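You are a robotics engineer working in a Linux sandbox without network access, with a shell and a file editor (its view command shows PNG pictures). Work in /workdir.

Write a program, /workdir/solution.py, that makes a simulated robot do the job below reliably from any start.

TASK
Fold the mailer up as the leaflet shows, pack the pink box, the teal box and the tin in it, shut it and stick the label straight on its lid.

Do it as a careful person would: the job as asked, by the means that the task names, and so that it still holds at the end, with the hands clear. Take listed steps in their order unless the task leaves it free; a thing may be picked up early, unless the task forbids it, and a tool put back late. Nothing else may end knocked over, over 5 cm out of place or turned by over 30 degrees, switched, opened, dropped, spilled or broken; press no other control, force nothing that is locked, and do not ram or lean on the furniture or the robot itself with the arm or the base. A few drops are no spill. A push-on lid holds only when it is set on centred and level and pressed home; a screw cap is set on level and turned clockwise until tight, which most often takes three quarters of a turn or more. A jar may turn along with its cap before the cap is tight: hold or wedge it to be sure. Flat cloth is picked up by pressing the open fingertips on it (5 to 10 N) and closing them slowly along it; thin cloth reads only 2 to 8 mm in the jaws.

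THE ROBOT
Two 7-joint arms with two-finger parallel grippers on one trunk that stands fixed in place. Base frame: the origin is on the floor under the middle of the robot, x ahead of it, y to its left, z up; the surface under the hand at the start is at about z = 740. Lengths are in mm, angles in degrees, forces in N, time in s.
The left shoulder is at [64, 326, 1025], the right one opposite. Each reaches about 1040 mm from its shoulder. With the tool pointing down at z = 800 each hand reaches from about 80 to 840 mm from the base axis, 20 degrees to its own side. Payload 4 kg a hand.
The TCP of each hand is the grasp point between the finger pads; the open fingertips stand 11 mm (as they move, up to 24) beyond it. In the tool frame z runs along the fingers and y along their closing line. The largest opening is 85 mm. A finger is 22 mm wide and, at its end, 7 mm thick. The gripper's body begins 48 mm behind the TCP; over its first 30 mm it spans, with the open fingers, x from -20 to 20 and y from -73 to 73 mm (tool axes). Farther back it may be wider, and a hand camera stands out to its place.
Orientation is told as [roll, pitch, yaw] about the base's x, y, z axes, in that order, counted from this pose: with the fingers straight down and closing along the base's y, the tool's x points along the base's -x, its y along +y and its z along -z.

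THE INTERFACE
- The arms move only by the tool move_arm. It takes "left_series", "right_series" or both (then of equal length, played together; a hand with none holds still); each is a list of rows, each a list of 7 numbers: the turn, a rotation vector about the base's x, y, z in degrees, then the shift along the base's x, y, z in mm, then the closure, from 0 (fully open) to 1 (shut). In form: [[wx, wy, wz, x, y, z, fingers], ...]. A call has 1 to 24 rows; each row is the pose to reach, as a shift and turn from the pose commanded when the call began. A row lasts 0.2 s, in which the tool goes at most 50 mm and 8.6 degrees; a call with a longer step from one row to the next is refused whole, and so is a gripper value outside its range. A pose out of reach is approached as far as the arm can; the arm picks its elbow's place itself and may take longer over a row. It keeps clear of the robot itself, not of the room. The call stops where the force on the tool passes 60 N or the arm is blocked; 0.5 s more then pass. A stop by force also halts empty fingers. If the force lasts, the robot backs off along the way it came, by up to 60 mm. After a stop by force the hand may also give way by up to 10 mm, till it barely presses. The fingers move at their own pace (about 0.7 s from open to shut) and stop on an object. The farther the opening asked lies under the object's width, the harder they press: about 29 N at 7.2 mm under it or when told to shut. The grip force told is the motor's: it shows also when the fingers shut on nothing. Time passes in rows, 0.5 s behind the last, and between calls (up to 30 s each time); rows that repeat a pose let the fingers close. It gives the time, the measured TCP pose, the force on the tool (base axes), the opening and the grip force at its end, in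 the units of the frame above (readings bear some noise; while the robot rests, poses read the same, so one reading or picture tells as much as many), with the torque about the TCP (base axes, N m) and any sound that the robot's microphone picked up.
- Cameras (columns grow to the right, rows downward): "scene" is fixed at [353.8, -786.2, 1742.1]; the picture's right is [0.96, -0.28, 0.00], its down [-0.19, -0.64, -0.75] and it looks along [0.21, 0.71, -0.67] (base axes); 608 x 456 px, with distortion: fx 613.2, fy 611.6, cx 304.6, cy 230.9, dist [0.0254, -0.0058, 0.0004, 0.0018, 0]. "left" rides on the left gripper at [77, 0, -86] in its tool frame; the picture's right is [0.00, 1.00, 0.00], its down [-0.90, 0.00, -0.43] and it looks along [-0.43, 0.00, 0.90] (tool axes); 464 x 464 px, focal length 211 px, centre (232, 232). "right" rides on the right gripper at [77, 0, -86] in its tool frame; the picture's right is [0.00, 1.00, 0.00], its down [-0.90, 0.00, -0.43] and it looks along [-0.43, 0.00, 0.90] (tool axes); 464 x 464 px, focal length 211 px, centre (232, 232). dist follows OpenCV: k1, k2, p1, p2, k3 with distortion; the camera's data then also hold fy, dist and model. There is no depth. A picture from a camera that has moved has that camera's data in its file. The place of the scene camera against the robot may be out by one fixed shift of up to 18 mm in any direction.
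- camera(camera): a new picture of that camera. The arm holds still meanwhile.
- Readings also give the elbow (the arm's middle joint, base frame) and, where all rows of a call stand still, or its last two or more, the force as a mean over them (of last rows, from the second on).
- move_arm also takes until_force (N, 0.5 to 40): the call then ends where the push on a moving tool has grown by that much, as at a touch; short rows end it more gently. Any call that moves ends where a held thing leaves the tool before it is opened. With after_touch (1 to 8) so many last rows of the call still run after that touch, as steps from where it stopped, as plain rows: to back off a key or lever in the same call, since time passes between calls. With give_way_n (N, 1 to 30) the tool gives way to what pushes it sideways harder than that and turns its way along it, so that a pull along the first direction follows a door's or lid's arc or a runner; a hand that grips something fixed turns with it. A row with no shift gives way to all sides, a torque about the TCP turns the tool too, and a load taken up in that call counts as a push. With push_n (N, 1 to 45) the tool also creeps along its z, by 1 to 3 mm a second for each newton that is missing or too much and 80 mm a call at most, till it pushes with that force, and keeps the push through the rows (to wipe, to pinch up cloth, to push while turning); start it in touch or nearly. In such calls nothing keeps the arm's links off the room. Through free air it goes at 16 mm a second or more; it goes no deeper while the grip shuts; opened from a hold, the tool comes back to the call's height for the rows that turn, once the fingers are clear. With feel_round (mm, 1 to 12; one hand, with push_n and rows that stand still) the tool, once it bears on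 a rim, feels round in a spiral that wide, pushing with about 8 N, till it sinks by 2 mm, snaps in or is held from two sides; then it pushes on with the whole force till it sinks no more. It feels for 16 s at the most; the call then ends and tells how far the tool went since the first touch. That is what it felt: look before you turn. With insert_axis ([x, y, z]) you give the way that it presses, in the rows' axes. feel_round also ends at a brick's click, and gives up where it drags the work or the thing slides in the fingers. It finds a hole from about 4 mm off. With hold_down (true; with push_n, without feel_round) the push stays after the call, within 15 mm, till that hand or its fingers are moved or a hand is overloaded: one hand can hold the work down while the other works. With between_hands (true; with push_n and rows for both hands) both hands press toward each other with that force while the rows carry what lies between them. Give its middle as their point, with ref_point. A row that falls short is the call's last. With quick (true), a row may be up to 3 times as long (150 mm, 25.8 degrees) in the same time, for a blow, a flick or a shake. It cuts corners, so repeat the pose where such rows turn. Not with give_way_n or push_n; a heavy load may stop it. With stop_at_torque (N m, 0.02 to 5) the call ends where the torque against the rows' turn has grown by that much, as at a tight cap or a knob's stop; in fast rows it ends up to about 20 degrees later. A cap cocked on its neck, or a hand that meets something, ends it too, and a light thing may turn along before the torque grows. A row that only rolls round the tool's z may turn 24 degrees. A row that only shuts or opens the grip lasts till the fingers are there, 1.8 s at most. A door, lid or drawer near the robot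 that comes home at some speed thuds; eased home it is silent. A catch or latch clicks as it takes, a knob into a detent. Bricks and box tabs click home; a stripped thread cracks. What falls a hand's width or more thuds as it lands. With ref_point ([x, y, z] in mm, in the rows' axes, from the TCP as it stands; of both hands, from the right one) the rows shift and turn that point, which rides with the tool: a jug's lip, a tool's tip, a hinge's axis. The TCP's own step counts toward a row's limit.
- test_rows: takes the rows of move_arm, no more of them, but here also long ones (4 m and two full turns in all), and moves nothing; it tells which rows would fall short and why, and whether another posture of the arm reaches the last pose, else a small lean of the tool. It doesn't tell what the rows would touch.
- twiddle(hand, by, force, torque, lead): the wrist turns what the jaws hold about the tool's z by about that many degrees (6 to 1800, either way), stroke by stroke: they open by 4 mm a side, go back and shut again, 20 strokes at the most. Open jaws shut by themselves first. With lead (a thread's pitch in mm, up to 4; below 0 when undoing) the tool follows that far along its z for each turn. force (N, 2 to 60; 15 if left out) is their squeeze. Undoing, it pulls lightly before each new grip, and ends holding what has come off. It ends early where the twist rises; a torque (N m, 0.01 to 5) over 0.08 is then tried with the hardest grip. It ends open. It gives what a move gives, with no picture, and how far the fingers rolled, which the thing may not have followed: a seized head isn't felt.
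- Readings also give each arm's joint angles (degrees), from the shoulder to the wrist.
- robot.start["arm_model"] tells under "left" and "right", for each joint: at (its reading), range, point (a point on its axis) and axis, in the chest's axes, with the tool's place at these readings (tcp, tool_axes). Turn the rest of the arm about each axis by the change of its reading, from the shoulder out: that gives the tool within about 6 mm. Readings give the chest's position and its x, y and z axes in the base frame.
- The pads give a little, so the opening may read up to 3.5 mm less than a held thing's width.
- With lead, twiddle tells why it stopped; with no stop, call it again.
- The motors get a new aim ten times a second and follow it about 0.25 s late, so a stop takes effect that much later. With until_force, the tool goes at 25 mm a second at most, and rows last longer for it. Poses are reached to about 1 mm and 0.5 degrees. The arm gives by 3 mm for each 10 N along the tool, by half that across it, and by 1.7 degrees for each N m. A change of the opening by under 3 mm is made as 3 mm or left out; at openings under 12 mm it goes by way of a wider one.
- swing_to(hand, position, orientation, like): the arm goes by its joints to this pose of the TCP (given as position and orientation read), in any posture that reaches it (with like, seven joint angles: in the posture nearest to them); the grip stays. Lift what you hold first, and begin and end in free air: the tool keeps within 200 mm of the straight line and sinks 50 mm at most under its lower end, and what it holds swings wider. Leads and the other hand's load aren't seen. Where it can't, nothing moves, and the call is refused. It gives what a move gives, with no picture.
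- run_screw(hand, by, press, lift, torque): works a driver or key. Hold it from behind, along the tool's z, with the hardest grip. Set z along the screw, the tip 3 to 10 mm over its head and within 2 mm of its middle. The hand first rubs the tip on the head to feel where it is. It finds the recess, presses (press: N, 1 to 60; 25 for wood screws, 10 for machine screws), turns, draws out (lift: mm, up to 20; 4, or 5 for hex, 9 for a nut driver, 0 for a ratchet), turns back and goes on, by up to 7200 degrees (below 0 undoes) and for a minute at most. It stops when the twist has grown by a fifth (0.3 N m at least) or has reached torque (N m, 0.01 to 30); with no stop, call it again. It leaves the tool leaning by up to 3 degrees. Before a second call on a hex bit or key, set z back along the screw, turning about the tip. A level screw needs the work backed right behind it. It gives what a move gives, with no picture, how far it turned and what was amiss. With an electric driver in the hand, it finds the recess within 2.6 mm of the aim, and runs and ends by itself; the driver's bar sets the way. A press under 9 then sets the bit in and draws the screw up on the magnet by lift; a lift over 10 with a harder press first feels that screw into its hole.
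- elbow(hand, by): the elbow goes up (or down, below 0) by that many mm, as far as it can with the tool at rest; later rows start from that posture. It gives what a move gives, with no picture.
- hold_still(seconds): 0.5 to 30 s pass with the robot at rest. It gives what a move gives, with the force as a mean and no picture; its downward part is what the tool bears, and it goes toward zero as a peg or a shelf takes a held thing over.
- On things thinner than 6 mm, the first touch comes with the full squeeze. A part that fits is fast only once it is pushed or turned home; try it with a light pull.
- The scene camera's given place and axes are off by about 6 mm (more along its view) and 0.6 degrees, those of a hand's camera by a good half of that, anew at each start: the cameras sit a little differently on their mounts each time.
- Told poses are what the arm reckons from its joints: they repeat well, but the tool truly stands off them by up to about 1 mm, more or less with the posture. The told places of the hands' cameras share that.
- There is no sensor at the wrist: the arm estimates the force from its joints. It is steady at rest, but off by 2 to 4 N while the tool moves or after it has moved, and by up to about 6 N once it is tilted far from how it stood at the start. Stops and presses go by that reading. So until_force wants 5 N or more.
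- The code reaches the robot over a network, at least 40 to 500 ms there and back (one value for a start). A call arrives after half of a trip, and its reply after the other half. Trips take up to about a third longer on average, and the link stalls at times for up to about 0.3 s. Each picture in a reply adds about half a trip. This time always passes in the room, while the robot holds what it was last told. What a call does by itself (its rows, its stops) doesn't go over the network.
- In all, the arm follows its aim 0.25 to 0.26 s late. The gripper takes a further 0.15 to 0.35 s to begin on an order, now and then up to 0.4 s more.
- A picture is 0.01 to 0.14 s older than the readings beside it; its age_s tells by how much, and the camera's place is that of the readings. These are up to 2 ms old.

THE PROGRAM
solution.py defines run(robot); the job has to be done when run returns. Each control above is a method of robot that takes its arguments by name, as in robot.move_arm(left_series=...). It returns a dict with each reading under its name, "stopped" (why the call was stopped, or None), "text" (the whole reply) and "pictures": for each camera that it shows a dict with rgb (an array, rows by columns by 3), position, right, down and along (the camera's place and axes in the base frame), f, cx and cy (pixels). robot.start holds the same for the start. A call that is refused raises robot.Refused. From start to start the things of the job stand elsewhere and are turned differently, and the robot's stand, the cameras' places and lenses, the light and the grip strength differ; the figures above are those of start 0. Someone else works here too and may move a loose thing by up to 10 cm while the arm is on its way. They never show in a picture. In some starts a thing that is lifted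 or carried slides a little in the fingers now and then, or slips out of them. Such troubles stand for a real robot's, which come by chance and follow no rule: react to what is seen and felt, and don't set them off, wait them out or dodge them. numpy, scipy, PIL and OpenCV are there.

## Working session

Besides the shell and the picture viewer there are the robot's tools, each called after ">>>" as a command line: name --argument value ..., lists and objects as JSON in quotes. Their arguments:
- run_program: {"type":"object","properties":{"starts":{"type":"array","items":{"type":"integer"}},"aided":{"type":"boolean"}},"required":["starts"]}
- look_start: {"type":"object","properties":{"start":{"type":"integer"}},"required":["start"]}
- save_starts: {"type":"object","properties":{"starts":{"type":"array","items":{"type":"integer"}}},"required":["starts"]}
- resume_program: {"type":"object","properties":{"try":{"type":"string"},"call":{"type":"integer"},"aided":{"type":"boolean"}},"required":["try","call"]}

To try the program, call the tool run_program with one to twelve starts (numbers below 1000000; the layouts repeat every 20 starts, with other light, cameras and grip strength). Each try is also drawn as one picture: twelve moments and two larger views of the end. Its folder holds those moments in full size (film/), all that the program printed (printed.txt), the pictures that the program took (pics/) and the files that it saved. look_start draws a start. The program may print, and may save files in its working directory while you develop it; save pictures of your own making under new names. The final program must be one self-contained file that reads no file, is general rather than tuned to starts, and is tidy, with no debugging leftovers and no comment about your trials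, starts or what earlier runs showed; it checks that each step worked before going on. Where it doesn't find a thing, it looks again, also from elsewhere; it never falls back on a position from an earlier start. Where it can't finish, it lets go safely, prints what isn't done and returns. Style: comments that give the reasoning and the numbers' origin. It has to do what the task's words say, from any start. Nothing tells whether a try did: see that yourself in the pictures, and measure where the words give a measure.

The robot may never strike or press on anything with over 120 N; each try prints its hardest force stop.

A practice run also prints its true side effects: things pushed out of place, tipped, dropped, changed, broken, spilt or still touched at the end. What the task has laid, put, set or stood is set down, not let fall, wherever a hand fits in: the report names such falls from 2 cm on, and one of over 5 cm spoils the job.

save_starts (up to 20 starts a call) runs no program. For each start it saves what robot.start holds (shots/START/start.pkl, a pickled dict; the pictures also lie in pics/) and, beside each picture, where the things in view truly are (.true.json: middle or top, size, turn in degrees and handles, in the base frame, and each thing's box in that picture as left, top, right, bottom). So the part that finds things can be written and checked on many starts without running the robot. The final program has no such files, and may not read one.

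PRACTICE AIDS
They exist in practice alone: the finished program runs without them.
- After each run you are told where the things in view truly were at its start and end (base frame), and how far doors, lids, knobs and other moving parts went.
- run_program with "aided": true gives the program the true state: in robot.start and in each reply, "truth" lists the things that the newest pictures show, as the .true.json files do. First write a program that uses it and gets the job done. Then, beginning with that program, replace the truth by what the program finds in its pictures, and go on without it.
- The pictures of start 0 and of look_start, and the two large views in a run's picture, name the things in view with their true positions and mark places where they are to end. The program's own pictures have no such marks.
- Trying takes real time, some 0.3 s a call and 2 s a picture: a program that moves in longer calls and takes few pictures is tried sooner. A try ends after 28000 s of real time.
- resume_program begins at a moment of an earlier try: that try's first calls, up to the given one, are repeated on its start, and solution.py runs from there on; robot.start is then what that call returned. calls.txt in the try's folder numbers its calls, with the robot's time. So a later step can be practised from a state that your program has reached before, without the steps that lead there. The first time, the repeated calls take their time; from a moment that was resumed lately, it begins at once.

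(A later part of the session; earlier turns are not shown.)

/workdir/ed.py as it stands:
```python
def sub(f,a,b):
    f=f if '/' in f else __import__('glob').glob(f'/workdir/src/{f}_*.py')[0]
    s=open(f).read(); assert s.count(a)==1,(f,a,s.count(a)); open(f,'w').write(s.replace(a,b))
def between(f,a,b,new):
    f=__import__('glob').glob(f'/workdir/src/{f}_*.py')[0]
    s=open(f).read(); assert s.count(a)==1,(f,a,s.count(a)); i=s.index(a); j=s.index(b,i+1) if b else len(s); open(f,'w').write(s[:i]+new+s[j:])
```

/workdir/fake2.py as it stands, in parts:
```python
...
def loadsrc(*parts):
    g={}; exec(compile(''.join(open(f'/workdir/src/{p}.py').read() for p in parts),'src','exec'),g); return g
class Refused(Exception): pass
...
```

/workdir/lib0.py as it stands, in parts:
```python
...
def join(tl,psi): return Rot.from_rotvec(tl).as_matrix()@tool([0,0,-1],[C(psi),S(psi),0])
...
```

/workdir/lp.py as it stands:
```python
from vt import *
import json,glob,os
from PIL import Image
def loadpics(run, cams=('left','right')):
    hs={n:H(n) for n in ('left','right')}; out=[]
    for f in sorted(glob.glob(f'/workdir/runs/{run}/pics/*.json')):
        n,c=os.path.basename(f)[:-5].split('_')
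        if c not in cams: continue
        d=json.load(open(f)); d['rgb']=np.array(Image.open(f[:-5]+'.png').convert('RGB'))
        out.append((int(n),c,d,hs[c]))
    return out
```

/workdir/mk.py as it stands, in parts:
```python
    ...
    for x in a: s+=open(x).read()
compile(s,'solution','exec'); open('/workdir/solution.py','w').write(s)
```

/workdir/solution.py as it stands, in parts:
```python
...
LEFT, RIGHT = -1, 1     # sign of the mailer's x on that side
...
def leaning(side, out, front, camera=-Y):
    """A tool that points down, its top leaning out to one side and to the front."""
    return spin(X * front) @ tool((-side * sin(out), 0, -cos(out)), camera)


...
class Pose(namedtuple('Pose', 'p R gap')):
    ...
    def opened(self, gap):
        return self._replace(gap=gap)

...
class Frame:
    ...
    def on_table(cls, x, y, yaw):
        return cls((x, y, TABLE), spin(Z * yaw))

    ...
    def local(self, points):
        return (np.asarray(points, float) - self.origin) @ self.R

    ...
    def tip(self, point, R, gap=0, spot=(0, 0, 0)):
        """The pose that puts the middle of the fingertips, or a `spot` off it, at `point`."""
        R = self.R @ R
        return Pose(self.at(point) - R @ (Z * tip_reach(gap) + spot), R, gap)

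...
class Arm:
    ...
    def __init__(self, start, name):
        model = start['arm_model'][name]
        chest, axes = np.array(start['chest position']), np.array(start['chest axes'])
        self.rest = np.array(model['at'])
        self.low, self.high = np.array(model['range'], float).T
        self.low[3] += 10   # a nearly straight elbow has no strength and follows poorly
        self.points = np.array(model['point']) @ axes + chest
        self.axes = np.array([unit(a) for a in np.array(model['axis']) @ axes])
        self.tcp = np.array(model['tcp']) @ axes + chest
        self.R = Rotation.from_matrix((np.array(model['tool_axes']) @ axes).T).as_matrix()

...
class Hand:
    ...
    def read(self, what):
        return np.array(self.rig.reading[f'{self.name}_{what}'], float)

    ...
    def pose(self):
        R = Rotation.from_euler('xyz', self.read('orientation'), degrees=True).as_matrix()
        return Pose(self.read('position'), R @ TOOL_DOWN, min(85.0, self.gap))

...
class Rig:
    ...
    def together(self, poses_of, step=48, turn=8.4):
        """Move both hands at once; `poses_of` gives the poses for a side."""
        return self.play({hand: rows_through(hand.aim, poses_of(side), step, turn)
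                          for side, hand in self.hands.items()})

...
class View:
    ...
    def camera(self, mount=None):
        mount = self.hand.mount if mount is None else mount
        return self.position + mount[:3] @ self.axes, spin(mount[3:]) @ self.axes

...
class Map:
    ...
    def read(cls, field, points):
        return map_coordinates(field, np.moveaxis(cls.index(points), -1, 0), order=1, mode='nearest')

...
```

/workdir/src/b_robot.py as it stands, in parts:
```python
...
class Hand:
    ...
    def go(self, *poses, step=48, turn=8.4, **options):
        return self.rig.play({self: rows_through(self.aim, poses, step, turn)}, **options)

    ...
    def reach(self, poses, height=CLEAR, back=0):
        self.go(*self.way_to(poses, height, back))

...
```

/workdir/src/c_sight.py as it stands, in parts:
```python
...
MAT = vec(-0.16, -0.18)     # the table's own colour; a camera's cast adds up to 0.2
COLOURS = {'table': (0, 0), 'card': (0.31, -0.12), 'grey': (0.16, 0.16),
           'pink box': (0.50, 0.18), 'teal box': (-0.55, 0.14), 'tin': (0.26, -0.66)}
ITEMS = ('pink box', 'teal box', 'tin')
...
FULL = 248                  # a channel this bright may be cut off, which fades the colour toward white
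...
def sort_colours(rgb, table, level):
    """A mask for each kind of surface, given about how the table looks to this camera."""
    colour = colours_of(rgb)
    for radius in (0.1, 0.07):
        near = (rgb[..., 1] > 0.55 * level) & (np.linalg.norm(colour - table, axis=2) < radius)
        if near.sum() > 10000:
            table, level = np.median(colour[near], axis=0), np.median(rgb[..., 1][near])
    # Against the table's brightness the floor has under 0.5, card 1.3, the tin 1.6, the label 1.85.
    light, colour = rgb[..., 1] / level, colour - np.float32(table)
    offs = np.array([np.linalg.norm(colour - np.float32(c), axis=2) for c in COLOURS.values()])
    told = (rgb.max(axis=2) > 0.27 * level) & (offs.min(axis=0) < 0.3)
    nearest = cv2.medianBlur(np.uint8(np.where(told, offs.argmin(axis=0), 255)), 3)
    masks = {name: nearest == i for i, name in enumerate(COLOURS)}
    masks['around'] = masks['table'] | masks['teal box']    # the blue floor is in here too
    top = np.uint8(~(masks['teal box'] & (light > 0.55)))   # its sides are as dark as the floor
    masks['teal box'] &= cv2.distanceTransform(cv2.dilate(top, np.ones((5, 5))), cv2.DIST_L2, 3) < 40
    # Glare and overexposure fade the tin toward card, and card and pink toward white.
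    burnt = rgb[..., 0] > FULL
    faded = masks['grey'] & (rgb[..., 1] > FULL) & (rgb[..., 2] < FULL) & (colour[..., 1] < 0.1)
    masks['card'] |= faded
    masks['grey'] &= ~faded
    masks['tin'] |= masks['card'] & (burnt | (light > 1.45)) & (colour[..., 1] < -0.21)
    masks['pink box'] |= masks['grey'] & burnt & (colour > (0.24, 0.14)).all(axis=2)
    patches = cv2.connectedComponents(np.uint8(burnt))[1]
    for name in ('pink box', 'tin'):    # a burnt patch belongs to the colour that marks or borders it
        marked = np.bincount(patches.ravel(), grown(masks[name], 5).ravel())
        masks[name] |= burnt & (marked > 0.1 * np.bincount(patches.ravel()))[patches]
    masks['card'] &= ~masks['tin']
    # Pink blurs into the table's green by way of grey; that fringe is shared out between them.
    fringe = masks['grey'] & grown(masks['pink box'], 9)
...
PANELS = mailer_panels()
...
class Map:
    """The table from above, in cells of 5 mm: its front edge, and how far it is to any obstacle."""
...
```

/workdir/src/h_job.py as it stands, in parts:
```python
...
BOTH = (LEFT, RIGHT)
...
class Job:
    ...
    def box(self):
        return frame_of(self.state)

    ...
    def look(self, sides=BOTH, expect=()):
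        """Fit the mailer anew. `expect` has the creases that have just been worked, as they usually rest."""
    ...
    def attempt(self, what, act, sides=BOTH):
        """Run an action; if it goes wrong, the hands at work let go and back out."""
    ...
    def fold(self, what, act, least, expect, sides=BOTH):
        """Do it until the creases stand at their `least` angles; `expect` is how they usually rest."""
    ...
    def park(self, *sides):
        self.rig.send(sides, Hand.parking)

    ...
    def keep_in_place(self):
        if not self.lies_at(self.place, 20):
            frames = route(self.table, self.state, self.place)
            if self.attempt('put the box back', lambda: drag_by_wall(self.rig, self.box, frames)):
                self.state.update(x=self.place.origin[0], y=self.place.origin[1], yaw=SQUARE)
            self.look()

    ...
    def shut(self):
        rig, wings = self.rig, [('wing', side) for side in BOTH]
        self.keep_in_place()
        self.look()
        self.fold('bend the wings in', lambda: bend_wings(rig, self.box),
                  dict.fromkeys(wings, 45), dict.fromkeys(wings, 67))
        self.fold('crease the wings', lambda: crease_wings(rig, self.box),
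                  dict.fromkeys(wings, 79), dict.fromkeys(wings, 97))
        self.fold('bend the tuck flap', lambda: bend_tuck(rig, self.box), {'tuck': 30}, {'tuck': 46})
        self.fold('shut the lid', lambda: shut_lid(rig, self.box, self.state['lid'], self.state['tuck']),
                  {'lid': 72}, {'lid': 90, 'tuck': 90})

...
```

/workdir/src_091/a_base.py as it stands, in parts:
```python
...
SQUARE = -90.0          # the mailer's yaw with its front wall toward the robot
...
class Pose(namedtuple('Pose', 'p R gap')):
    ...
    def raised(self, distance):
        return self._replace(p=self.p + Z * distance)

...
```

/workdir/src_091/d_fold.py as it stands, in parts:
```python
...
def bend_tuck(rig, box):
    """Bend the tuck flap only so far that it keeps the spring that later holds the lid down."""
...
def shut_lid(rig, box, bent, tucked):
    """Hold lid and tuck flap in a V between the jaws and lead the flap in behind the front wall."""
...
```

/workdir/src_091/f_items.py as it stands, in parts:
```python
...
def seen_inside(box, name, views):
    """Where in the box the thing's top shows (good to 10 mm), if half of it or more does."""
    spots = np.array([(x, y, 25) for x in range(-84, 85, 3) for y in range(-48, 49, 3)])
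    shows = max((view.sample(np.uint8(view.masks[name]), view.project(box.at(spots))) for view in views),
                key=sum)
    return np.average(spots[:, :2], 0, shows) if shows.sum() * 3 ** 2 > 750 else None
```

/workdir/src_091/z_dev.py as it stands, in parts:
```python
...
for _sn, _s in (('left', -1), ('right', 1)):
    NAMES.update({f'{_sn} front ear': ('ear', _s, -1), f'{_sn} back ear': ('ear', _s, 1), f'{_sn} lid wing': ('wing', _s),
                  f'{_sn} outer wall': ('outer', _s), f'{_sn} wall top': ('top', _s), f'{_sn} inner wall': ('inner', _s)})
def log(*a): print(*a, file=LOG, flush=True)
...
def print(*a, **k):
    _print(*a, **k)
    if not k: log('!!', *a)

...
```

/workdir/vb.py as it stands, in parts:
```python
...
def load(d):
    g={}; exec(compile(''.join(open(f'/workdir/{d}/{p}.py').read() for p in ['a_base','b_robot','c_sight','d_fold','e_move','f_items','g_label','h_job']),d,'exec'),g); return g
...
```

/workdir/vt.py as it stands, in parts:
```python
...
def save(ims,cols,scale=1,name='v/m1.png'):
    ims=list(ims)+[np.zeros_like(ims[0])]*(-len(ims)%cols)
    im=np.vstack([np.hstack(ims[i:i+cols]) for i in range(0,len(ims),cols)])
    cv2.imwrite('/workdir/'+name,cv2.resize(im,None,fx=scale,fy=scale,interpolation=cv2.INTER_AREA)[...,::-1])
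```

View /workdir/v/m1.png

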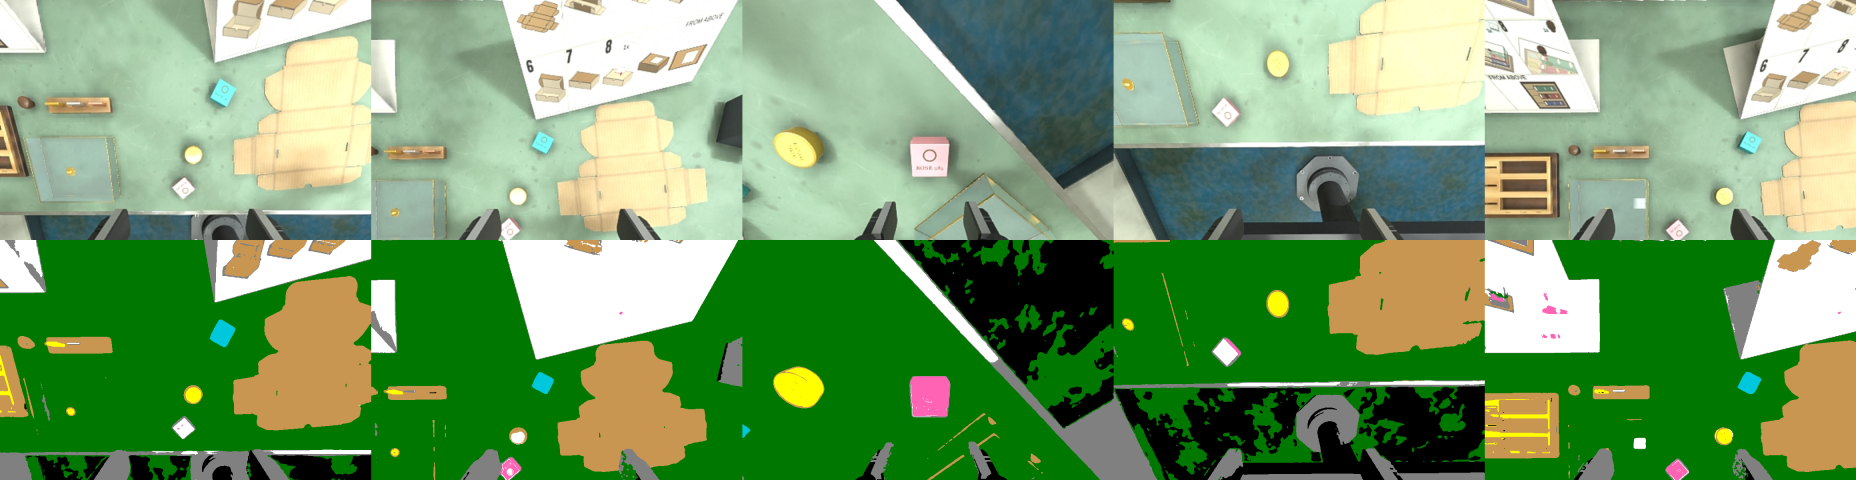

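```bash
cd /workdir && python3 - <<'EOF'
from ed import *
sub('c','''    faded = masks['grey'] & (rgb[..., 1] > FULL) & (rgb[..., 2] < FULL) & (colour[..., 1] < 0.1)
    masks['card'] |= faded
    masks['grey'] &= ~faded
''','')
sub('c','''    # Glare and overexposure fade the tin toward card, and card and pink toward white.
    burnt = rgb[..., 0] > FULL
''','''    # Glare and overexposure fade the tin toward card, and pink toward white.
''')
sub('c','''    offs = np.array([np.linalg.norm(colour - np.float32(c)''','''    burnt = rgb[..., 0] > FULL
    cream = burnt & (rgb[..., 1] > FULL) & (rgb[..., 2] < FULL) & (np.abs(colour[..., 1]) < 0.1)
    colour[cream] = COLOURS['card']
    offs = np.array([np.linalg.norm(colour - np.float32(c)''')
EOF
cat > t35.py <<'EOF'
from lp import *
P={(n):d['rgb'] for n,c,d,h in loadpics('091_start325')}
save([P[n][40:300,60:400] for n in (261,273,275,276,298,299,312,313,327,328,343,344)],4,1.35)
EOF
python3 t35.py
```

```text
(no output)
```

View /workdir/v/m1.png

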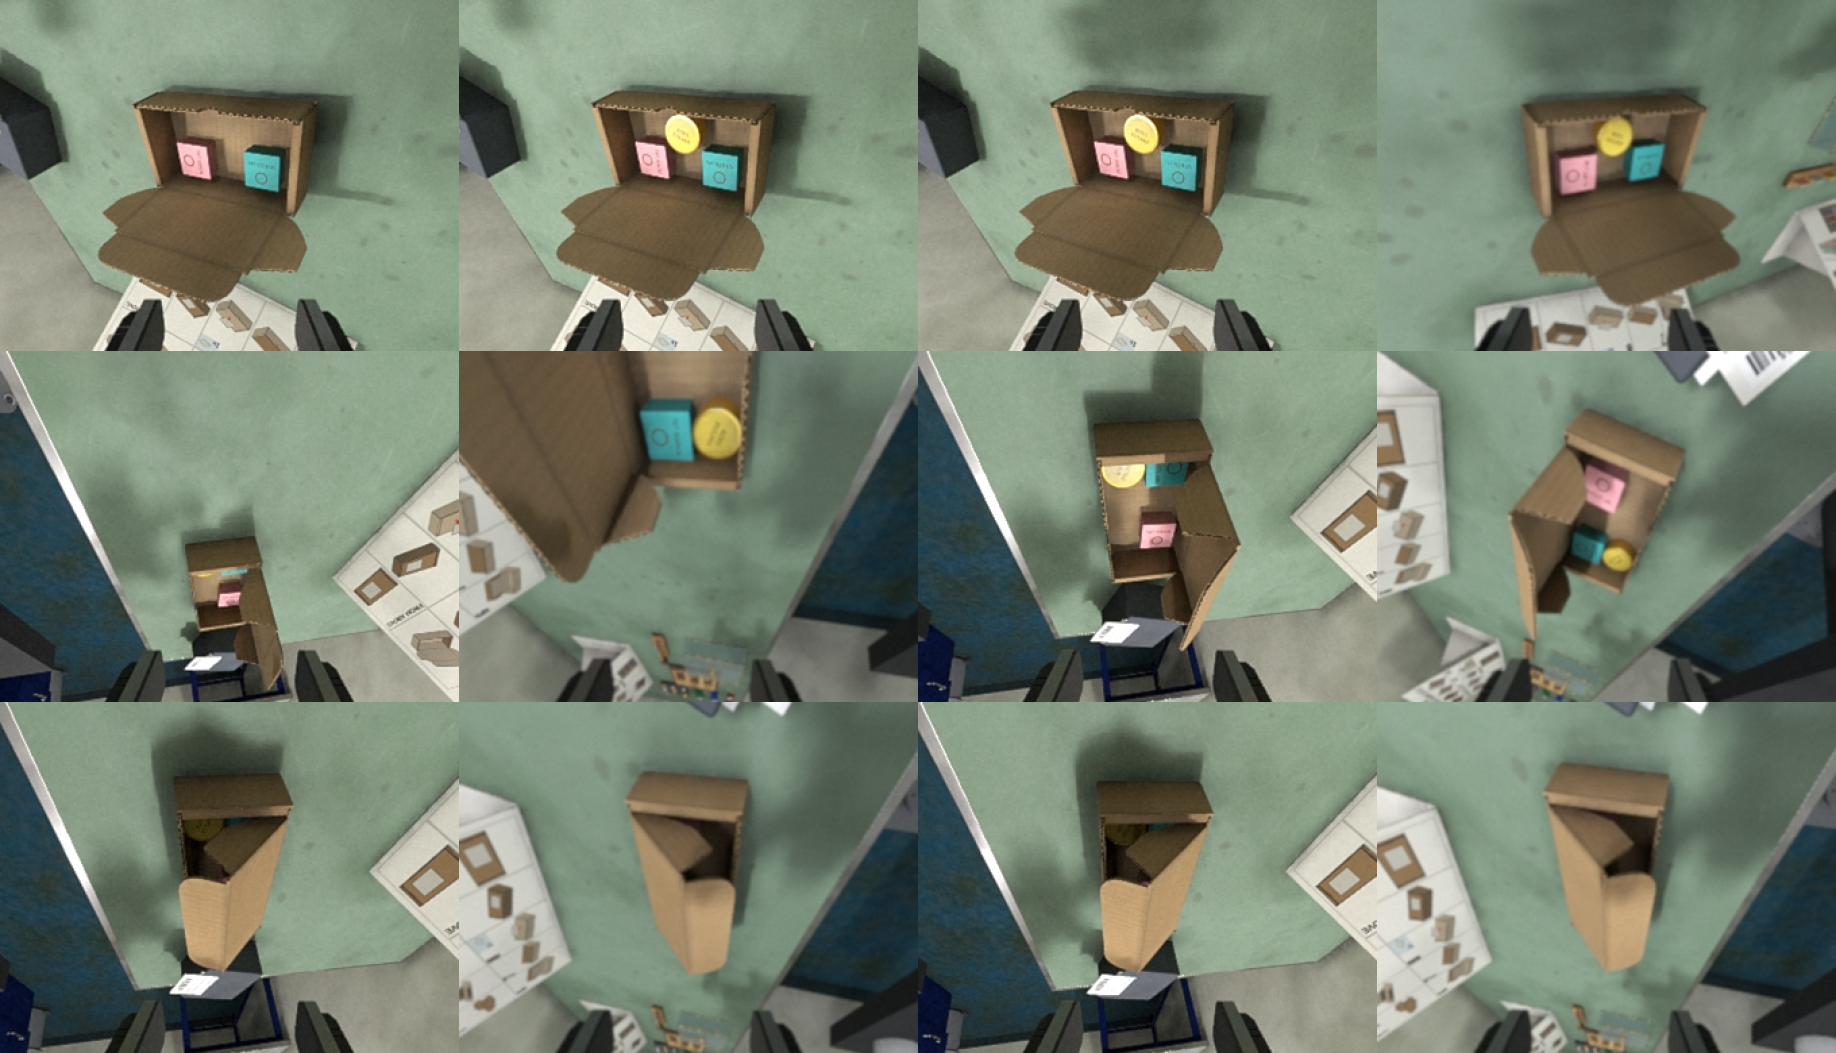

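```bash
cd /workdir && cat > t35.py <<'EOF'
from lp import *
PP=loadpics('091_start325')
P={(n):d['rgb'] for n,c,d,h in PP}
save([P[n][0:330,30:430] for n in (289,290,298,299)],4,1.15)
for n,c,d,h in PP:
    if 270<n<330: print(n,c,d['position'])
EOF
python3 t35.py; sed -n '228,256p' runs/091_start325/calls.txt | tr '\n' ';'; ls runs/091_start325/film
```

```text
273 left [421.3, 178.7, 1038.8]
275 left [421.5, 178.8, 1038.7]
276 right [422.9, -147.0, 1039.1]
289 left [590.2, 161.9, 1088.2]
290 right [590.3, -123.9, 1089.5]
298 left [510.6, 261.5, 1017.5]
299 right [513.2, -224.4, 1017.6]
312 left [512.0, 100.9, 1016.3]
313 right [546.4, -383.2, 1024.9]
327 left [514.6, 101.7, 1016.0]
328 right [524.8, -384.6, 1019.4]
228 699.9 s move_arm;229 703.1 s move_arm;230 705.5 s move_arm;231 705.8 s camera;232 708.8 s move_arm;233 709.1 s camera;234 710.1 s camera;235 714.7 s move_arm;236 716.4 s move_arm;237 724.2 s swing_to;238 727.0 s move_arm;239 729.6 s move_arm;240 735.3 s move_arm;241 739.5 s move_arm;242 745.1 s move_arm;243 749.4 s move_arm;244 752.8 s move_arm;245 755.4 s move_arm;246 755.7 s camera;247 756.6 s camera;248 761.5 s move_arm;249 765.5 s move_arm;250 768.5 s move_arm;251 773.2 s move_arm;252 776.8 s move_arm;253 778.8 s move_arm;254 780.5 s move_arm;255 780.8 s camera;256 781.8 s camera;00_0s.png
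01_30s.png
02_77s.png
03_115s.png
04_169s.png
05_218s.png
06_280s.png
07_355s.png
08_448s.png
09_632s.png
10_789s.png
11_975s.png
```

View /workdir/v/m1.png

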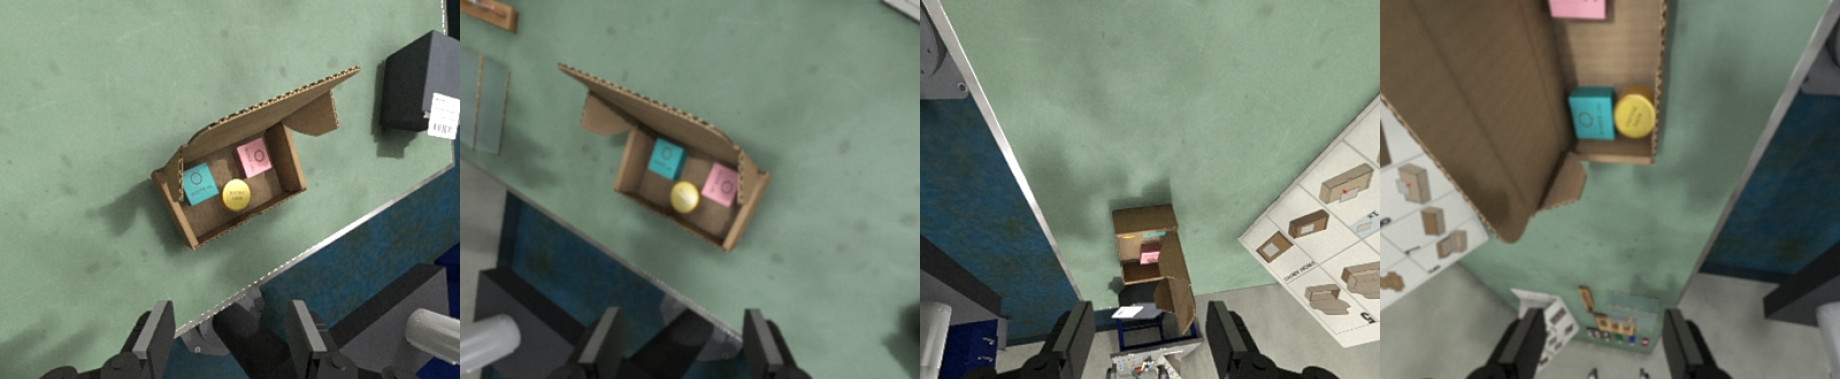

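>>> save_starts --starts '[325]'

```text
shots/325: start.pkl, pics/000_scene.true.json, pics/000_right.true.json, pics/000_left.true.json
```

```bash
cd /workdir && cat > mkx.py <<'EOF'
"""mkx.py start extra.py : library + arm model of that start + an experiment with its own run()"""
import sys,pickle
P=['a_base','b_robot','c_sight','d_fold','e_move','f_items','g_label','h_job']
s=''.join(open(f'/workdir/src/{p}.py').read().rstrip('\n')+'\n\n\n' for p in P)
st=pickle.load(open(f'/workdir/shots/{sys.argv[1]}/start.pkl','rb'))
s+='MODEL='+repr({k:st[k] for k in ('arm_model','chest position','chest axes')})+'''
class Wrap:
    def __init__(s,r): s.r,s.start,s.Refused=r,{**r.start,**MODEL},r.Refused
    def __getattr__(s,n): return getattr(s.r,n)
def truth(robot,cam='left'):
    return {t['name']:t for t in robot.camera(camera=cam).get('truth') or []}
'''+open(sys.argv[2]).read()
compile(s,'s','exec'); open('/workdir/solution.py','w').write(s)
EOF
cat > x_cw4.py <<'EOF'
def run(robot):
    rig=Rig(Wrap(robot))
    def astride(side, x, gap, behind=54.5, z=104, box=None):
        return (box or BOX).tip((side * x, behind - gap / 2, z), leaning(side, 35, 0, side * X), gap)
    O=Frame.on_table(0,0,0); L,R=rig.hands[LEFT],rig.hands[RIGHT]
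    d=R.pose.p-L.pose.p; yaw=np.degrees(np.arctan2(d[1],d[0]))
    b=Frame.on_table(0,0,yaw); off=(L.pose.p+R.pose.p)/2-(astride(LEFT,68,8,52,box=b).p+astride(RIGHT,68,8,52,box=b).p)/2
    BOX=Frame.on_table(off[0],off[1],yaw); print(BOX.origin,yaw)
    def rep(tag):
        T={**truth(robot,'scene'),**truth(robot,'left'),**truth(robot,'right')}; m=T['mailer']
        print(tag,BOX.local(m['centre']).round(0),round(m['yaw']-yaw),m['tilt'],[T.get('mailer '+n,{}).get('now') for n in ('lid','left lid wing','right lid wing')],[(round(h.gap,1),h.read('contact_force').round(0).tolist()) for h in (L,R)])
    rep('squeezed')
    for s,h in rig.hands.items(): h.aim=astride(s,68,8,52).opened(3)
    rig.together(lambda side: [astride(side, 68, 16)] * 3 + [astride(side, 68, 28)] * 3 + [astride(side, 130, 28)], step=8)
    rep('out')
    rig.together(lambda side: [astride(side, 175, 28, z=170)])
    rep('up')
EOF
python3 mkx.py 325 x_cw4.py; cat v/o1.txt
```

```text
130 (0,-.3)
205 {'blank': 0.0, 'survey': 0.1, 'close': 0.5, 'look': 0.2, 'inside': 0.8, 'feeder': 0.0, 'hand': 0.0, 'lid': 0.1} []
```

>>> resume_program --try "091_start325" --call 251 --aided true

```text
start 325: the program ran to its end; ended at 784 s after 11 calls; force stops 0; side effects: none; picture: runs/098_start325/film.png
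truly, at the start (base frame, mm): mailer middle [597.0, 107.0, 741.0], turned -145.0 degrees; pink box middle [592.0, 330.0, 752.0], turned -145.0 degrees; mailer inside top [599.0, 104.0, 743.0], turned -145.0 degrees; teal box middle [666.0, 384.0, 752.0], turned -28.0 degrees; tin middle [482.0, 245.0, 750.0], turned 82.0 degrees; label middle [529.0, -360.0, 816.0], turned -113.0 degrees; clear hood middle [533.0, 535.0, 768.0], turned -90.0 degrees; rose gold name plate middle [683.0, 462.0, 760.0], turned -90.0 degrees; mailer right inner wall middle [456.0, 7.0, 741.0], turned to 0.0 degrees (shut 90.0, open 0.0); mailer right wall top middle [478.0, 23.0, 741.0], turned to 0.0 degrees (shut 90.0, open 0.0); mailer right back ear middle [548.0, -16.0, 741.0], turned to 0.0 degrees (shut 90.0, open 0.0); white gold name plate middle [683.0, 510.0, 760.0], turned -90.0 degrees; mailer right outer wall middle [501.0, 39.0, 741.0], turned to -0.0 degrees (shut 90.0, open 0.0); slotted strip middle [683.0, 510.0, 747.0], turned -90.0 degrees; mailer right lid wing middle [601.0, -70.0, 741.0], turned to 0.0 degrees (shut 90.0, open 0.0); yellow gold name plate middle [683.0, 558.0, 760.0], turned -90.0 degrees
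truly, at the end (base frame, mm): mailer middle [570.0, -125.0, 741.0], turned -89.0 degrees; pink box middle [587.0, -168.0, 755.0], turned 179.0 degrees; mailer inside top [574.0, -125.0, 743.0], turned -89.0 degrees; teal box middle [587.0, -70.0, 755.0], turned -89.0 degrees; tin middle [544.0, -81.0, 753.0], turned 79.0 degrees; label middle [529.0, -360.0, 816.0], turned -113.0 degrees; mailer tuck flap middle [619.0, -125.0, 907.0], turned to 0.2 degrees (shut 90.0, open 0.0); mailer right lid wing middle [603.0, -204.0, 839.0], turned to 100.2 degrees (shut 90.0, open 0.0); mailer lid middle [619.0, -125.0, 838.0], turned to -0.1 degrees (shut 90.0, open 0.0); mailer right wall top middle [570.0, -216.0, 791.0], turned to 89.7 degrees (shut 90.0, open 0.0); mailer left lid wing middle [601.0, -46.0, 839.0], turned to 99.6 degrees (shut 90.0, open 0.0); mailer back wall middle [619.0, -125.0, 766.0], turned to 90.1 degrees (shut 90.0, open 0.0); mailer right inner wall middle [570.0, -212.0, 767.0], turned to 89.5 degrees (shut 90.0, open 0.0); mailer right outer wall middle [571.0, -219.0, 766.0], turned to 89.4 degrees (shut 90.0, open 0.0); mailer front wall middle [520.0, -126.0, 766.0], turned to 89.8 degrees (shut 90.0, open 0.0); mailer left wall top middle [569.0, -35.0, 790.0], turned to 90.7 degrees (shut 90.0, open 0.0)
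truly, parts that move: mailer right inner wall turns from 90 (shut) to 0 (open) degrees: 0 at the start, 0 to 109.7 on the way, 89.5 at the end; mailer right wall top turns from 90 (shut) to 0 (open) degrees: 0 at the start, 0 to 98.3 on the way, 89.7 at the end; mailer right back ear turns from 90 (shut) to 0 (open) degrees: 0 at the start, -76.8 to 147.2 on the way, 89.4 at the end; mailer right outer wall turns from 90 (shut) to 0 (open) degrees: -0 at the start, -0 to 90.5 on the way, 89.4 at the end; mailer right lid wing turns from 90 (shut) to 0 (open) degrees: 0 at the start, 0 to 172 on the way, 100.2 at the end; mailer right front ear turns from 90 (shut) to 0 (open) degrees: -0 at the start, -76.5 to 148.3 on the way, 89.4 at the end; mailer front wall turns from 90 (shut) to 0 (open) degrees: 0 at the start, -0.1 to 160.1 on the way, 89.8 at the end; mailer left front ear turns from 90 (shut) to 0 (open) degrees: -0 at the start, -76.7 to 147.5 on the way, 89.4 at the end
[568.75071317  18.38834429 740.        ] -89.68766995281736
squeezed [12. -1.  1.] 1 0 [-0.5, 172.0, 172.0] [(4.0, [-1.0, 2.0, 1.0]), (7.6, [-2.0, 4.0, 1.0])]
out [73.  4.  1.] 0 0 [-0.1, 99.9, 138.9] [(28.0, [-2.0, 1.0, 0.0]), (28.8, [0.0, 3.0, 3.0])]
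up [143.   0.   1.] 1 0 [-0.1, 99.6, 100.2] [(28.0, [-2.0, 1.0, 0.0]), (28.4, [1.0, 4.0, 2.0])]
```

```bash
cd /workdir && python3 - <<'EOF'
s=open('x_cw4.py').read()
s=s.replace("""[astride(side, 68, 16)] * 3 + [astride(side, 68, 28)] * 3 + [astride(side, 130, 28)], step=8)
    rep('out')
    rig.together(lambda side: [astride(side, 175, 28, z=170)])""","""[astride(side, 68, gap) for gap in (16, 28, 42, 58) for _ in range(3)])
    rep('open')
    rig.together(lambda side: [astride(side, 130, 58)], step=8)
    rep('out')
    rig.together(lambda side: [astride(side, 175, 58, z=170)])""")
open('x_cw4.py','w').write(s)
EOF
python3 mkx.py 325 x_cw4.py; cat v/o1.txt
```

```text
130 (0,-.3)
205 {'blank': 0.0, 'survey': 0.1, 'close': 0.5, 'look': 0.2, 'inside': 0.8, 'feeder': 0.0, 'hand': 0.0, 'lid': 0.1} []
206 {'blank': 0.0, 'survey': 0.1, 'close': 0.5, 'look': 0.2, 'inside': 2.0, 'feeder': 0.1, 'hand': 0.0, 'lid': 0.1} []
207 {'blank': 0.0, 'survey': 0.3, 'close': 0.2, 'look': 0.1, 'inside': 0.6, 'feeder': 0.0, 'hand': 0.0, 'lid': 0.1} []
130 (-.3,-.04)
205 {'blank': 0.0, 'survey': 0.1, 'close': 0.7, 'look': 0.7, 'inside': 0.3, 'feeder': 0.0, 'hand': 0.0, 'lid': 0.1} []
206 {'blank': 0.0, 'survey': 0.1, 'close': 0.4, 'look': 0.3, 'inside': 0.2, 'feeder': 0.1, 'hand': 0.0, 'lid': 0.2} []
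207 {'blank': 0.0, 'survey': 0.3, 'close': 0.3, 'look': 0.1, 'inside': 0.7, 'feeder': 0.0, 'hand': 0.0, 'lid': 0.1} []
200 (-.06,-.27)
205 {'blank': 0.3, 'survey': 0.6, 'close': 0.9, 'look': 0.4, 'inside': 3.8, 'feeder': 0.3, 'hand': 0.2, 'lid': 0.4} []
206 {'blank': 0.1, 'survey': 0.2, 'close': 0.7, 'look': 0.4, 'inside': 3.2, 'feeder': 0.3, 'hand': 0.4, 'lid': 0.1} []
207 {'blank': 0.5, 'survey': 1.4, 'close': 0.9, 'look': 0.7, 'inside': 2.9, 'feeder': 0.4, 'hand': 0.1, 'lid': 0.5} []
200 (-.27,-.07)
205 {'blank': 0.0, 'survey': 0.8, 'close': 1.3, 'look': 0.8, 'inside': 4.8, 'feeder': 0.3, 'hand': 0.0, 'lid': 1.1} []
206 {'blank': 0.0, 'survey': 0.1, 'close': 0.4, 'look': 0.2, 'inside': 3.1, 'feeder': 0.3, 'hand': 0.1, 'lid': 0.5} []
207 {'blank': 0.0, 'survey': 1.4, 'close': 0.2, 'look': 0.2, 'inside': 2.7, 'feeder': 0.4, 'hand': 0.1, 'lid': 0.6} []
```

>>> resume_program --try "091_start325" --call 251 --aided true

```text
start 325: the program ran to its end; ended at 786 s after 15 calls; force stops 0; side effects: none; picture: runs/099_start325/film.png
truly, at the start (base frame, mm): mailer middle [597.0, 107.0, 741.0], turned -145.0 degrees; pink box middle [592.0, 330.0, 752.0], turned -145.0 degrees; mailer inside top [599.0, 104.0, 743.0], turned -145.0 degrees; teal box middle [666.0, 384.0, 752.0], turned -28.0 degrees; tin middle [482.0, 245.0, 750.0], turned 82.0 degrees; label middle [529.0, -360.0, 816.0], turned -113.0 degrees; clear hood middle [533.0, 535.0, 768.0], turned -90.0 degrees; rose gold name plate middle [683.0, 462.0, 760.0], turned -90.0 degrees; mailer right inner wall middle [456.0, 7.0, 741.0], turned to 0.0 degrees (shut 90.0, open 0.0); mailer right wall top middle [478.0, 23.0, 741.0], turned to 0.0 degrees (shut 90.0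, open 0.0); mailer right back ear middle [548.0, -16.0, 741.0], turned to 0.0 degrees (shut 90.0, open 0.0); white gold name plate middle [683.0, 510.0, 760.0], turned -90.0 degrees; mailer right outer wall middle [501.0, 39.0, 741.0], turned to -0.0 degrees (shut 90.0, open 0.0); slotted strip middle [683.0, 510.0, 747.0], turned -90.0 degrees; mailer right lid wing middle [601.0, -70.0, 741.0], turned to 0.0 degrees (shut 90.0, open 0.0); yellow gold name plate middle [683.0, 558.0, 760.0], turned -90.0 degrees
truly, at the end (base frame, mm): mailer middle [568.0, 5.0, 741.0], turned -89.0 degrees; pink box middle [587.0, -39.0, 755.0], turned -179.0 degrees; mailer inside top [572.0, 5.0, 743.0], turned -89.0 degrees; teal box middle [584.0, 52.0, 755.0], turned -88.0 degrees; tin middle [551.0, 4.0, 753.0], turned 70.0 degrees; label middle [529.0, -360.0, 816.0], turned -113.0 degrees; mailer right lid wing middle [601.0, -73.0, 839.0], turned to 100.1 degrees (shut 90.0, open 0.0); mailer left lid wing middle [597.0, 85.0, 839.0], turned to 99.9 degrees (shut 90.0, open 0.0); mailer right wall top middle [570.0, -85.0, 791.0], turned to 89.7 degrees (shut 90.0, open 0.0); mailer tuck flap middle [615.0, 6.0, 907.0], turned to 0.2 degrees (shut 90.0, open 0.0); mailer left wall top middle [566.0, 95.0, 790.0], turned to 90.7 degrees (shut 90.0, open 0.0); mailer right outer wall middle [570.0, -89.0, 766.0], turned to 89.4 degrees (shut 90.0, open 0.0); mailer right inner wall middle [570.0, -81.0, 767.0], turned to 89.5 degrees (shut 90.0, open 0.0); mailer left outer wall middle [566.0, 98.0, 766.0], turned to 89.4 degrees (shut 90.0, open 0.0); mailer lid middle [617.0, 6.0, 838.0], turned to 0.6 degrees (shut 90.0, open 0.0); mailer left inner wall middle [566.0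, 91.0, 767.0], turned to 88.5 degrees (shut 90.0, open 0.0)
truly, parts that move: mailer right inner wall turns from 90 (shut) to 0 (open) degrees: 0 at the start, 0 to 89.5 on the way, 89.5 at the end; mailer right wall top turns from 90 (shut) to 0 (open) degrees: 0 at the start, 0 to 89.7 on the way, 89.7 at the end; mailer right back ear turns from 90 (shut) to 0 (open) degrees: 0 at the start, 0 to 0 on the way, 0 at the end; mailer right outer wall turns from 90 (shut) to 0 (open) degrees: -0 at the start, -0 to 89.4 on the way, 89.4 at the end; mailer right lid wing turns from 90 (shut) to 0 (open) degrees: 0 at the start, 0 to 172 on the way, 100.1 at the end; mailer left lid wing turns from 90 (shut) to 0 (open) degrees: 172 at the start, 99.9 to 172 on the way, 99.9 at the end; mailer lid turns from 90 (shut) to 0 (open) degrees: -0.5 at the start, -0.5 to 0.6 on the way, 0.6 at the end; mailer tuck flap turns from 90 (shut) to 0 (open) degrees: 0.2 at the start, 0.2 to 0.2 on the way, 0.2 at the end
[568.75071317  18.38834429 740.        ] -89.68766995281736
squeezed [12. -1.  1.] 1 0 [-0.5, 172.0, 172.0] [(4.0, [-1.0, 2.0, 1.0]), (7.6, [-2.0, 4.0, 1.0])]
open [13. -1.  1.] 1 0 [0.6, 99.9, 100.1] [(58.0, [-2.0, 1.0, 1.0]), (58.4, [0.0, 3.0, 2.0])]
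out [13. -1.  1.] 1 0 [0.6, 99.9, 100.1] [(58.0, [-2.0, 0.0, 1.0]), (58.4, [1.0, 2.0, 2.0])]
up [13. -1.  1.] 1 0 [0.6, 99.9, 100.1] [(58.0, [-3.0, 1.0, 1.0]), (58.4, [0.0, 4.0, 1.0])]
```

```bash
cd /workdir && python3 - <<'EOF'
from ed import *
sub('d','''    rig.together(lambda side: [astride(side, 68, 16)] * 3 + [astride(side, 68, 28)] * 3
                 + [astride(side, 130, 28)], step=8)
    rig.together(lambda side: [astride(side, 175, 28, z=170)])
''','''    # A wing that still sprang against its finger would drag the box along: it needs 39 mm to stand free.
    rig.together(lambda side: [astride(side, 68, gap) for gap in (16, 28, 42, 58) for _ in range(3)]
                 + [astride(side, 130, 58)], step=8)
    rig.together(lambda side: [astride(side, 175, 58, z=170)])
''')
sub('h','''                  dict.fromkeys(wings, 79), dict.fromkeys(wings, 97))
''','''                  dict.fromkeys(wings, 79), dict.fromkeys(wings, 97))
        self.keep_in_place()
''')
EOF
cat >> mkx.py <<'EOF'
EOF
cat > x_head.py <<'EOF'
NAMES = {'front wall': 'front', 'back wall': 'back', 'lid': 'lid', 'tuck flap': 'tuck'}
for _sn, _s in (('left', -1), ('right', 1)):
    NAMES.update({f'{_sn} front ear': ('ear', _s, -1), f'{_sn} back ear': ('ear', _s, 1), f'{_sn} lid wing': ('wing', _s),
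                  f'{_sn} outer wall': ('outer', _s), f'{_sn} wall top': ('top', _s), f'{_sn} inner wall': ('inner', _s)})
def setup(robot,place=(570,20),**angles):
    job=Job(Wrap(robot)); T={**truth(robot,'left'),**truth(robot,'right')}; m=T['mailer']
    job.state={'x':m['centre'][0],'y':m['centre'][1],'yaw':m['yaw'],**dict.fromkeys(PANELS,90.),'lid':0,'tuck':0,**angles}
    for s in BOTH: job.state['wing',s]=angles.get('wings',100)
    job.place=Frame.on_table(*place,SQUARE); job.table=Map.__new__(Map); job.table.edge=430; job.table.field=np.full((len(Map.XS),len(Map.YS)),200.)
    for h in job.hands.values(): h.table_look=(MAT,145)
    return job
def rep(robot,tag):
    T={**truth(robot,'left'),**truth(robot,'right')}; m=T['mailer']; B=Frame.on_table(*m['centre'][:2],m['yaw'])
    print(tag,m['centre'][:2],m['yaw'],[T.get('mailer '+n,{}).get('now') for n in ('lid','tuck flap','left lid wing','right lid wing')],{n[:4]:(*B.local(T[n]['centre']).round(0).tolist(),T[n]['tilt']) for n in ITEMS if n in T})
EOF
cat > x1.py <<'EOF'
def run(robot):
    job=setup(robot); rig=job.rig
    rep(robot,'start')
    job.keep_in_place(); rep(robot,'back')
    job.fold('bend the tuck flap', lambda: bend_tuck(rig, job.box), {'tuck': 30}, {'tuck': 46}); rep(robot,'tuck')
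    job.attempt('shut',lambda: shut_lid(rig, job.box, job.state['lid'], job.state['tuck'])); job.look(); rep(robot,'shut')
EOF
cat x_head.py x1.py > x_.py; python3 mkx.py 325 x_.py
```

```text
(no output)
```

>>> resume_program --try "091_start325" --call 256 --aided true

```text
start 325: the program ran to its end; ended at 887 s after 50 calls; force stops 0; side effects: none; picture: runs/100_start325/film.png
truly, at the start (base frame, mm): mailer middle [597.0, 107.0, 741.0], turned -145.0 degrees; pink box middle [592.0, 330.0, 752.0], turned -145.0 degrees; mailer inside top [599.0, 104.0, 743.0], turned -145.0 degrees; teal box middle [666.0, 384.0, 752.0], turned -28.0 degrees; tin middle [482.0, 245.0, 750.0], turned 82.0 degrees; label middle [529.0, -360.0, 816.0], turned -113.0 degrees; clear hood middle [533.0, 535.0, 768.0], turned -90.0 degrees; rose gold name plate middle [683.0, 462.0, 760.0], turned -90.0 degrees; mailer right inner wall middle [456.0, 7.0, 741.0], turned to 0.0 degrees (shut 90.0, open 0.0); mailer right wall top middle [478.0, 23.0, 741.0], turned to 0.0 degrees (shut 90.0, open 0.0); mailer right back ear middle [548.0, -16.0, 741.0], turned to 0.0 degrees (shut 90.0, open 0.0); white gold name plate middle [683.0, 510.0, 760.0], turned -90.0 degrees; mailer right outer wall middle [501.0, 39.0, 741.0], turned to -0.0 degrees (shut 90.0, open 0.0); slotted strip middle [683.0, 510.0, 747.0], turned -90.0 degrees; mailer right lid wing middle [601.0, -70.0, 741.0], turned to 0.0 degrees (shut 90.0, open 0.0); yellow gold name plate middle [683.0, 558.0, 760.0], turned -90.0 degrees
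truly, at the end (base frame, mm): mailer middle [574.0, 16.0, 741.0], turned -90.0 degrees; tin middle [548.0, 78.0, 753.0], turned 66.0 degrees; label middle [529.0, -360.0, 816.0], turned -113.0 degrees; mailer left wall top middle [574.0, 106.0, 790.0], turned to 90.7 degrees (shut 90.0, open 0.0); mailer right wall top middle [573.0, -74.0, 791.0], turned to 89.6 degrees (shut 90.0, open 0.0); mailer left lid wing middle [571.0, 96.0, 789.0], turned to 97.6 degrees (shut 90.0, open 0.0); mailer right lid wing middle [570.0, -64.0, 789.0], turned to 97.8 degrees (shut 90.0, open 0.0); mailer tuck flap middle [529.0, 16.0, 799.0], turned to 102.2 degrees (shut 90.0, open 0.0); mailer lid middle [577.0, 16.0, 806.0], turned to 70.6 degrees (shut 90.0, open 0.0); mailer left outer wall middle [574.0, 110.0, 766.0], turned to 89.4 degrees (shut 90.0, open 0.0); mailer right outer wall middle [573.0, -78.0, 766.0], turned to 89.4 degrees (shut 90.0, open 0.0); mailer front wall middle [524.0, 16.0, 766.0], turned to 89.6 degrees (shut 90.0, open 0.0); mailer back wall middle [623.0, 16.0, 766.0], turned to 91.2 degrees (shut 90.0, open 0.0); label feeder middle [577.0, -381.0, 777.0], turned -113.0 degrees; rose gold name plate middle [683.0, 462.0, 760.0], turned -90.0 degrees; clear hood middle [533.0, 535.0, 768.0], turned -90.0 degrees
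truly, parts that move: mailer right inner wall turns from 90 (shut) to 0 (open) degrees: 0 at the start, 0 to 89.6 on the way, 89.6 at the end; mailer right wall top turns from 90 (shut) to 0 (open) degrees: 0 at the start, 0 to 89.7 on the way, 89.6 at the end; mailer right back ear turns from 90 (shut) to 0 (open) degrees: 0 at the start, 0 to 0 on the way, 0 at the end; mailer right outer wall turns from 90 (shut) to 0 (open) degrees: -0 at the start, -0 to 89.4 on the way, 89.4 at the end; mailer right lid wing turns from 90 (shut) to 0 (open) degrees: 0 at the start, 0 to 172 on the way, 97.8 at the end; mailer left lid wing turns from 90 (shut) to 0 (open) degrees: 172 at the start, 97.2 to 172 on the way, 97.6 at the end; mailer lid turns from 90 (shut) to 0 (open) degrees: -0.5 at the start, -1.5 to 72.2 on the way, 70.6 at the end; mailer tuck flap turns from 90 (shut) to 0 (open) degrees: 0.2 at the start, 0.2 to 120.5 on the way, 102.2 at the end
start [572.0, -140.0] -88.0 [0.6, 0.2, 97.2, 98.1] {'pink': (36.0, 15.0, 15.0, 0), 'teal': (-62.0, 17.0, 15.0, 0), 'tin': (-62.0, -26.0, 13.0, 0)}
back [570.0, 18.0] -90.0 [0.6, 0.2, 97.2, 97.9] {'pink': (35.0, 15.0, 15.0, 0), 'teal': (-63.0, 18.0, 15.0, 0), 'tin': (-62.0, -25.0, 13.0, 0)}
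tuck [573.0, 16.0] -90.0 [0.1, 48.2, 97.2, 97.9] {'pink': (35.0, 15.0, 15.0, 0), 'teal': (-63.0, 17.0, 15.0, 0), 'tin': (-63.0, -26.0, 13.0, 0)}
shut [574.0, 16.0] -90.0 [70.6, 102.2, 97.6, 97.8] {'pink': (35.0, 14.0, 15.0, 0), 'teal': (-61.0, 20.0, 15.0, 0), 'tin': (-62.0, -26.0, 13.0, 0)}
```

```bash
cd /workdir && cat > x1.py <<'EOF'
def slide_item(hand, box, place, shift, press):
    over = box.tip((place[0], place[1] - 4, 65), leaning(LEFT, 0, 12))
    hand.reach([over])
    print(hand.go(over.raised(-50), until_force=10), box.local(hand.pose.p+hand.pose.R[:,2]*24).round(0), hand.read('contact_force'))
    pressed = hand.aim.raised(-press)
    slid = pressed._replace(p=pressed.p + box.R[:, 0] * shift)
    hand.go(pressed, slid, step=4); print(hand.read('contact_force'))
    hand.go(slid.raised(90))
def run(robot):
    job=setup(robot); rig=job.rig; job.park(RIGHT)
    for name,press in (('teal box',3),('tin',2),('pink box',4)):
        views=job.look([LEFT]); p=seen_inside(job.box,name,views); print(name,p)
        slide_item(rig.hands[LEFT],job.box,p,22 if name!='pink box' else -22,press); rep(robot,name)
EOF
cat x_head.py x1.py > x_.py; python3 mkx.py 325 x_.py; cat runs/100_start325/calls.txt | head -22 | tr '\n' ';'
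```

```text
1 1.8 s move_arm;2 9.7 s swing_to;3 18.8 s swing_to;4 20.5 s move_arm;5 20.8 s camera;6 21.6 s camera;7 25.1 s move_arm;8 25.4 s camera;9 26.3 s camera;10 30.4 s move_arm;11 30.8 s camera;12 31.6 s camera;13 33.2 s move_arm;14 41.9 s swing_to;15 43.1 s move_arm;16 55.8 s swing_to;17 58.6 s move_arm;18 58.9 s camera;19 59.7 s camera;20 65.5 s move_arm;21 77.2 s swing_to;22 79.0 s move_arm;
```

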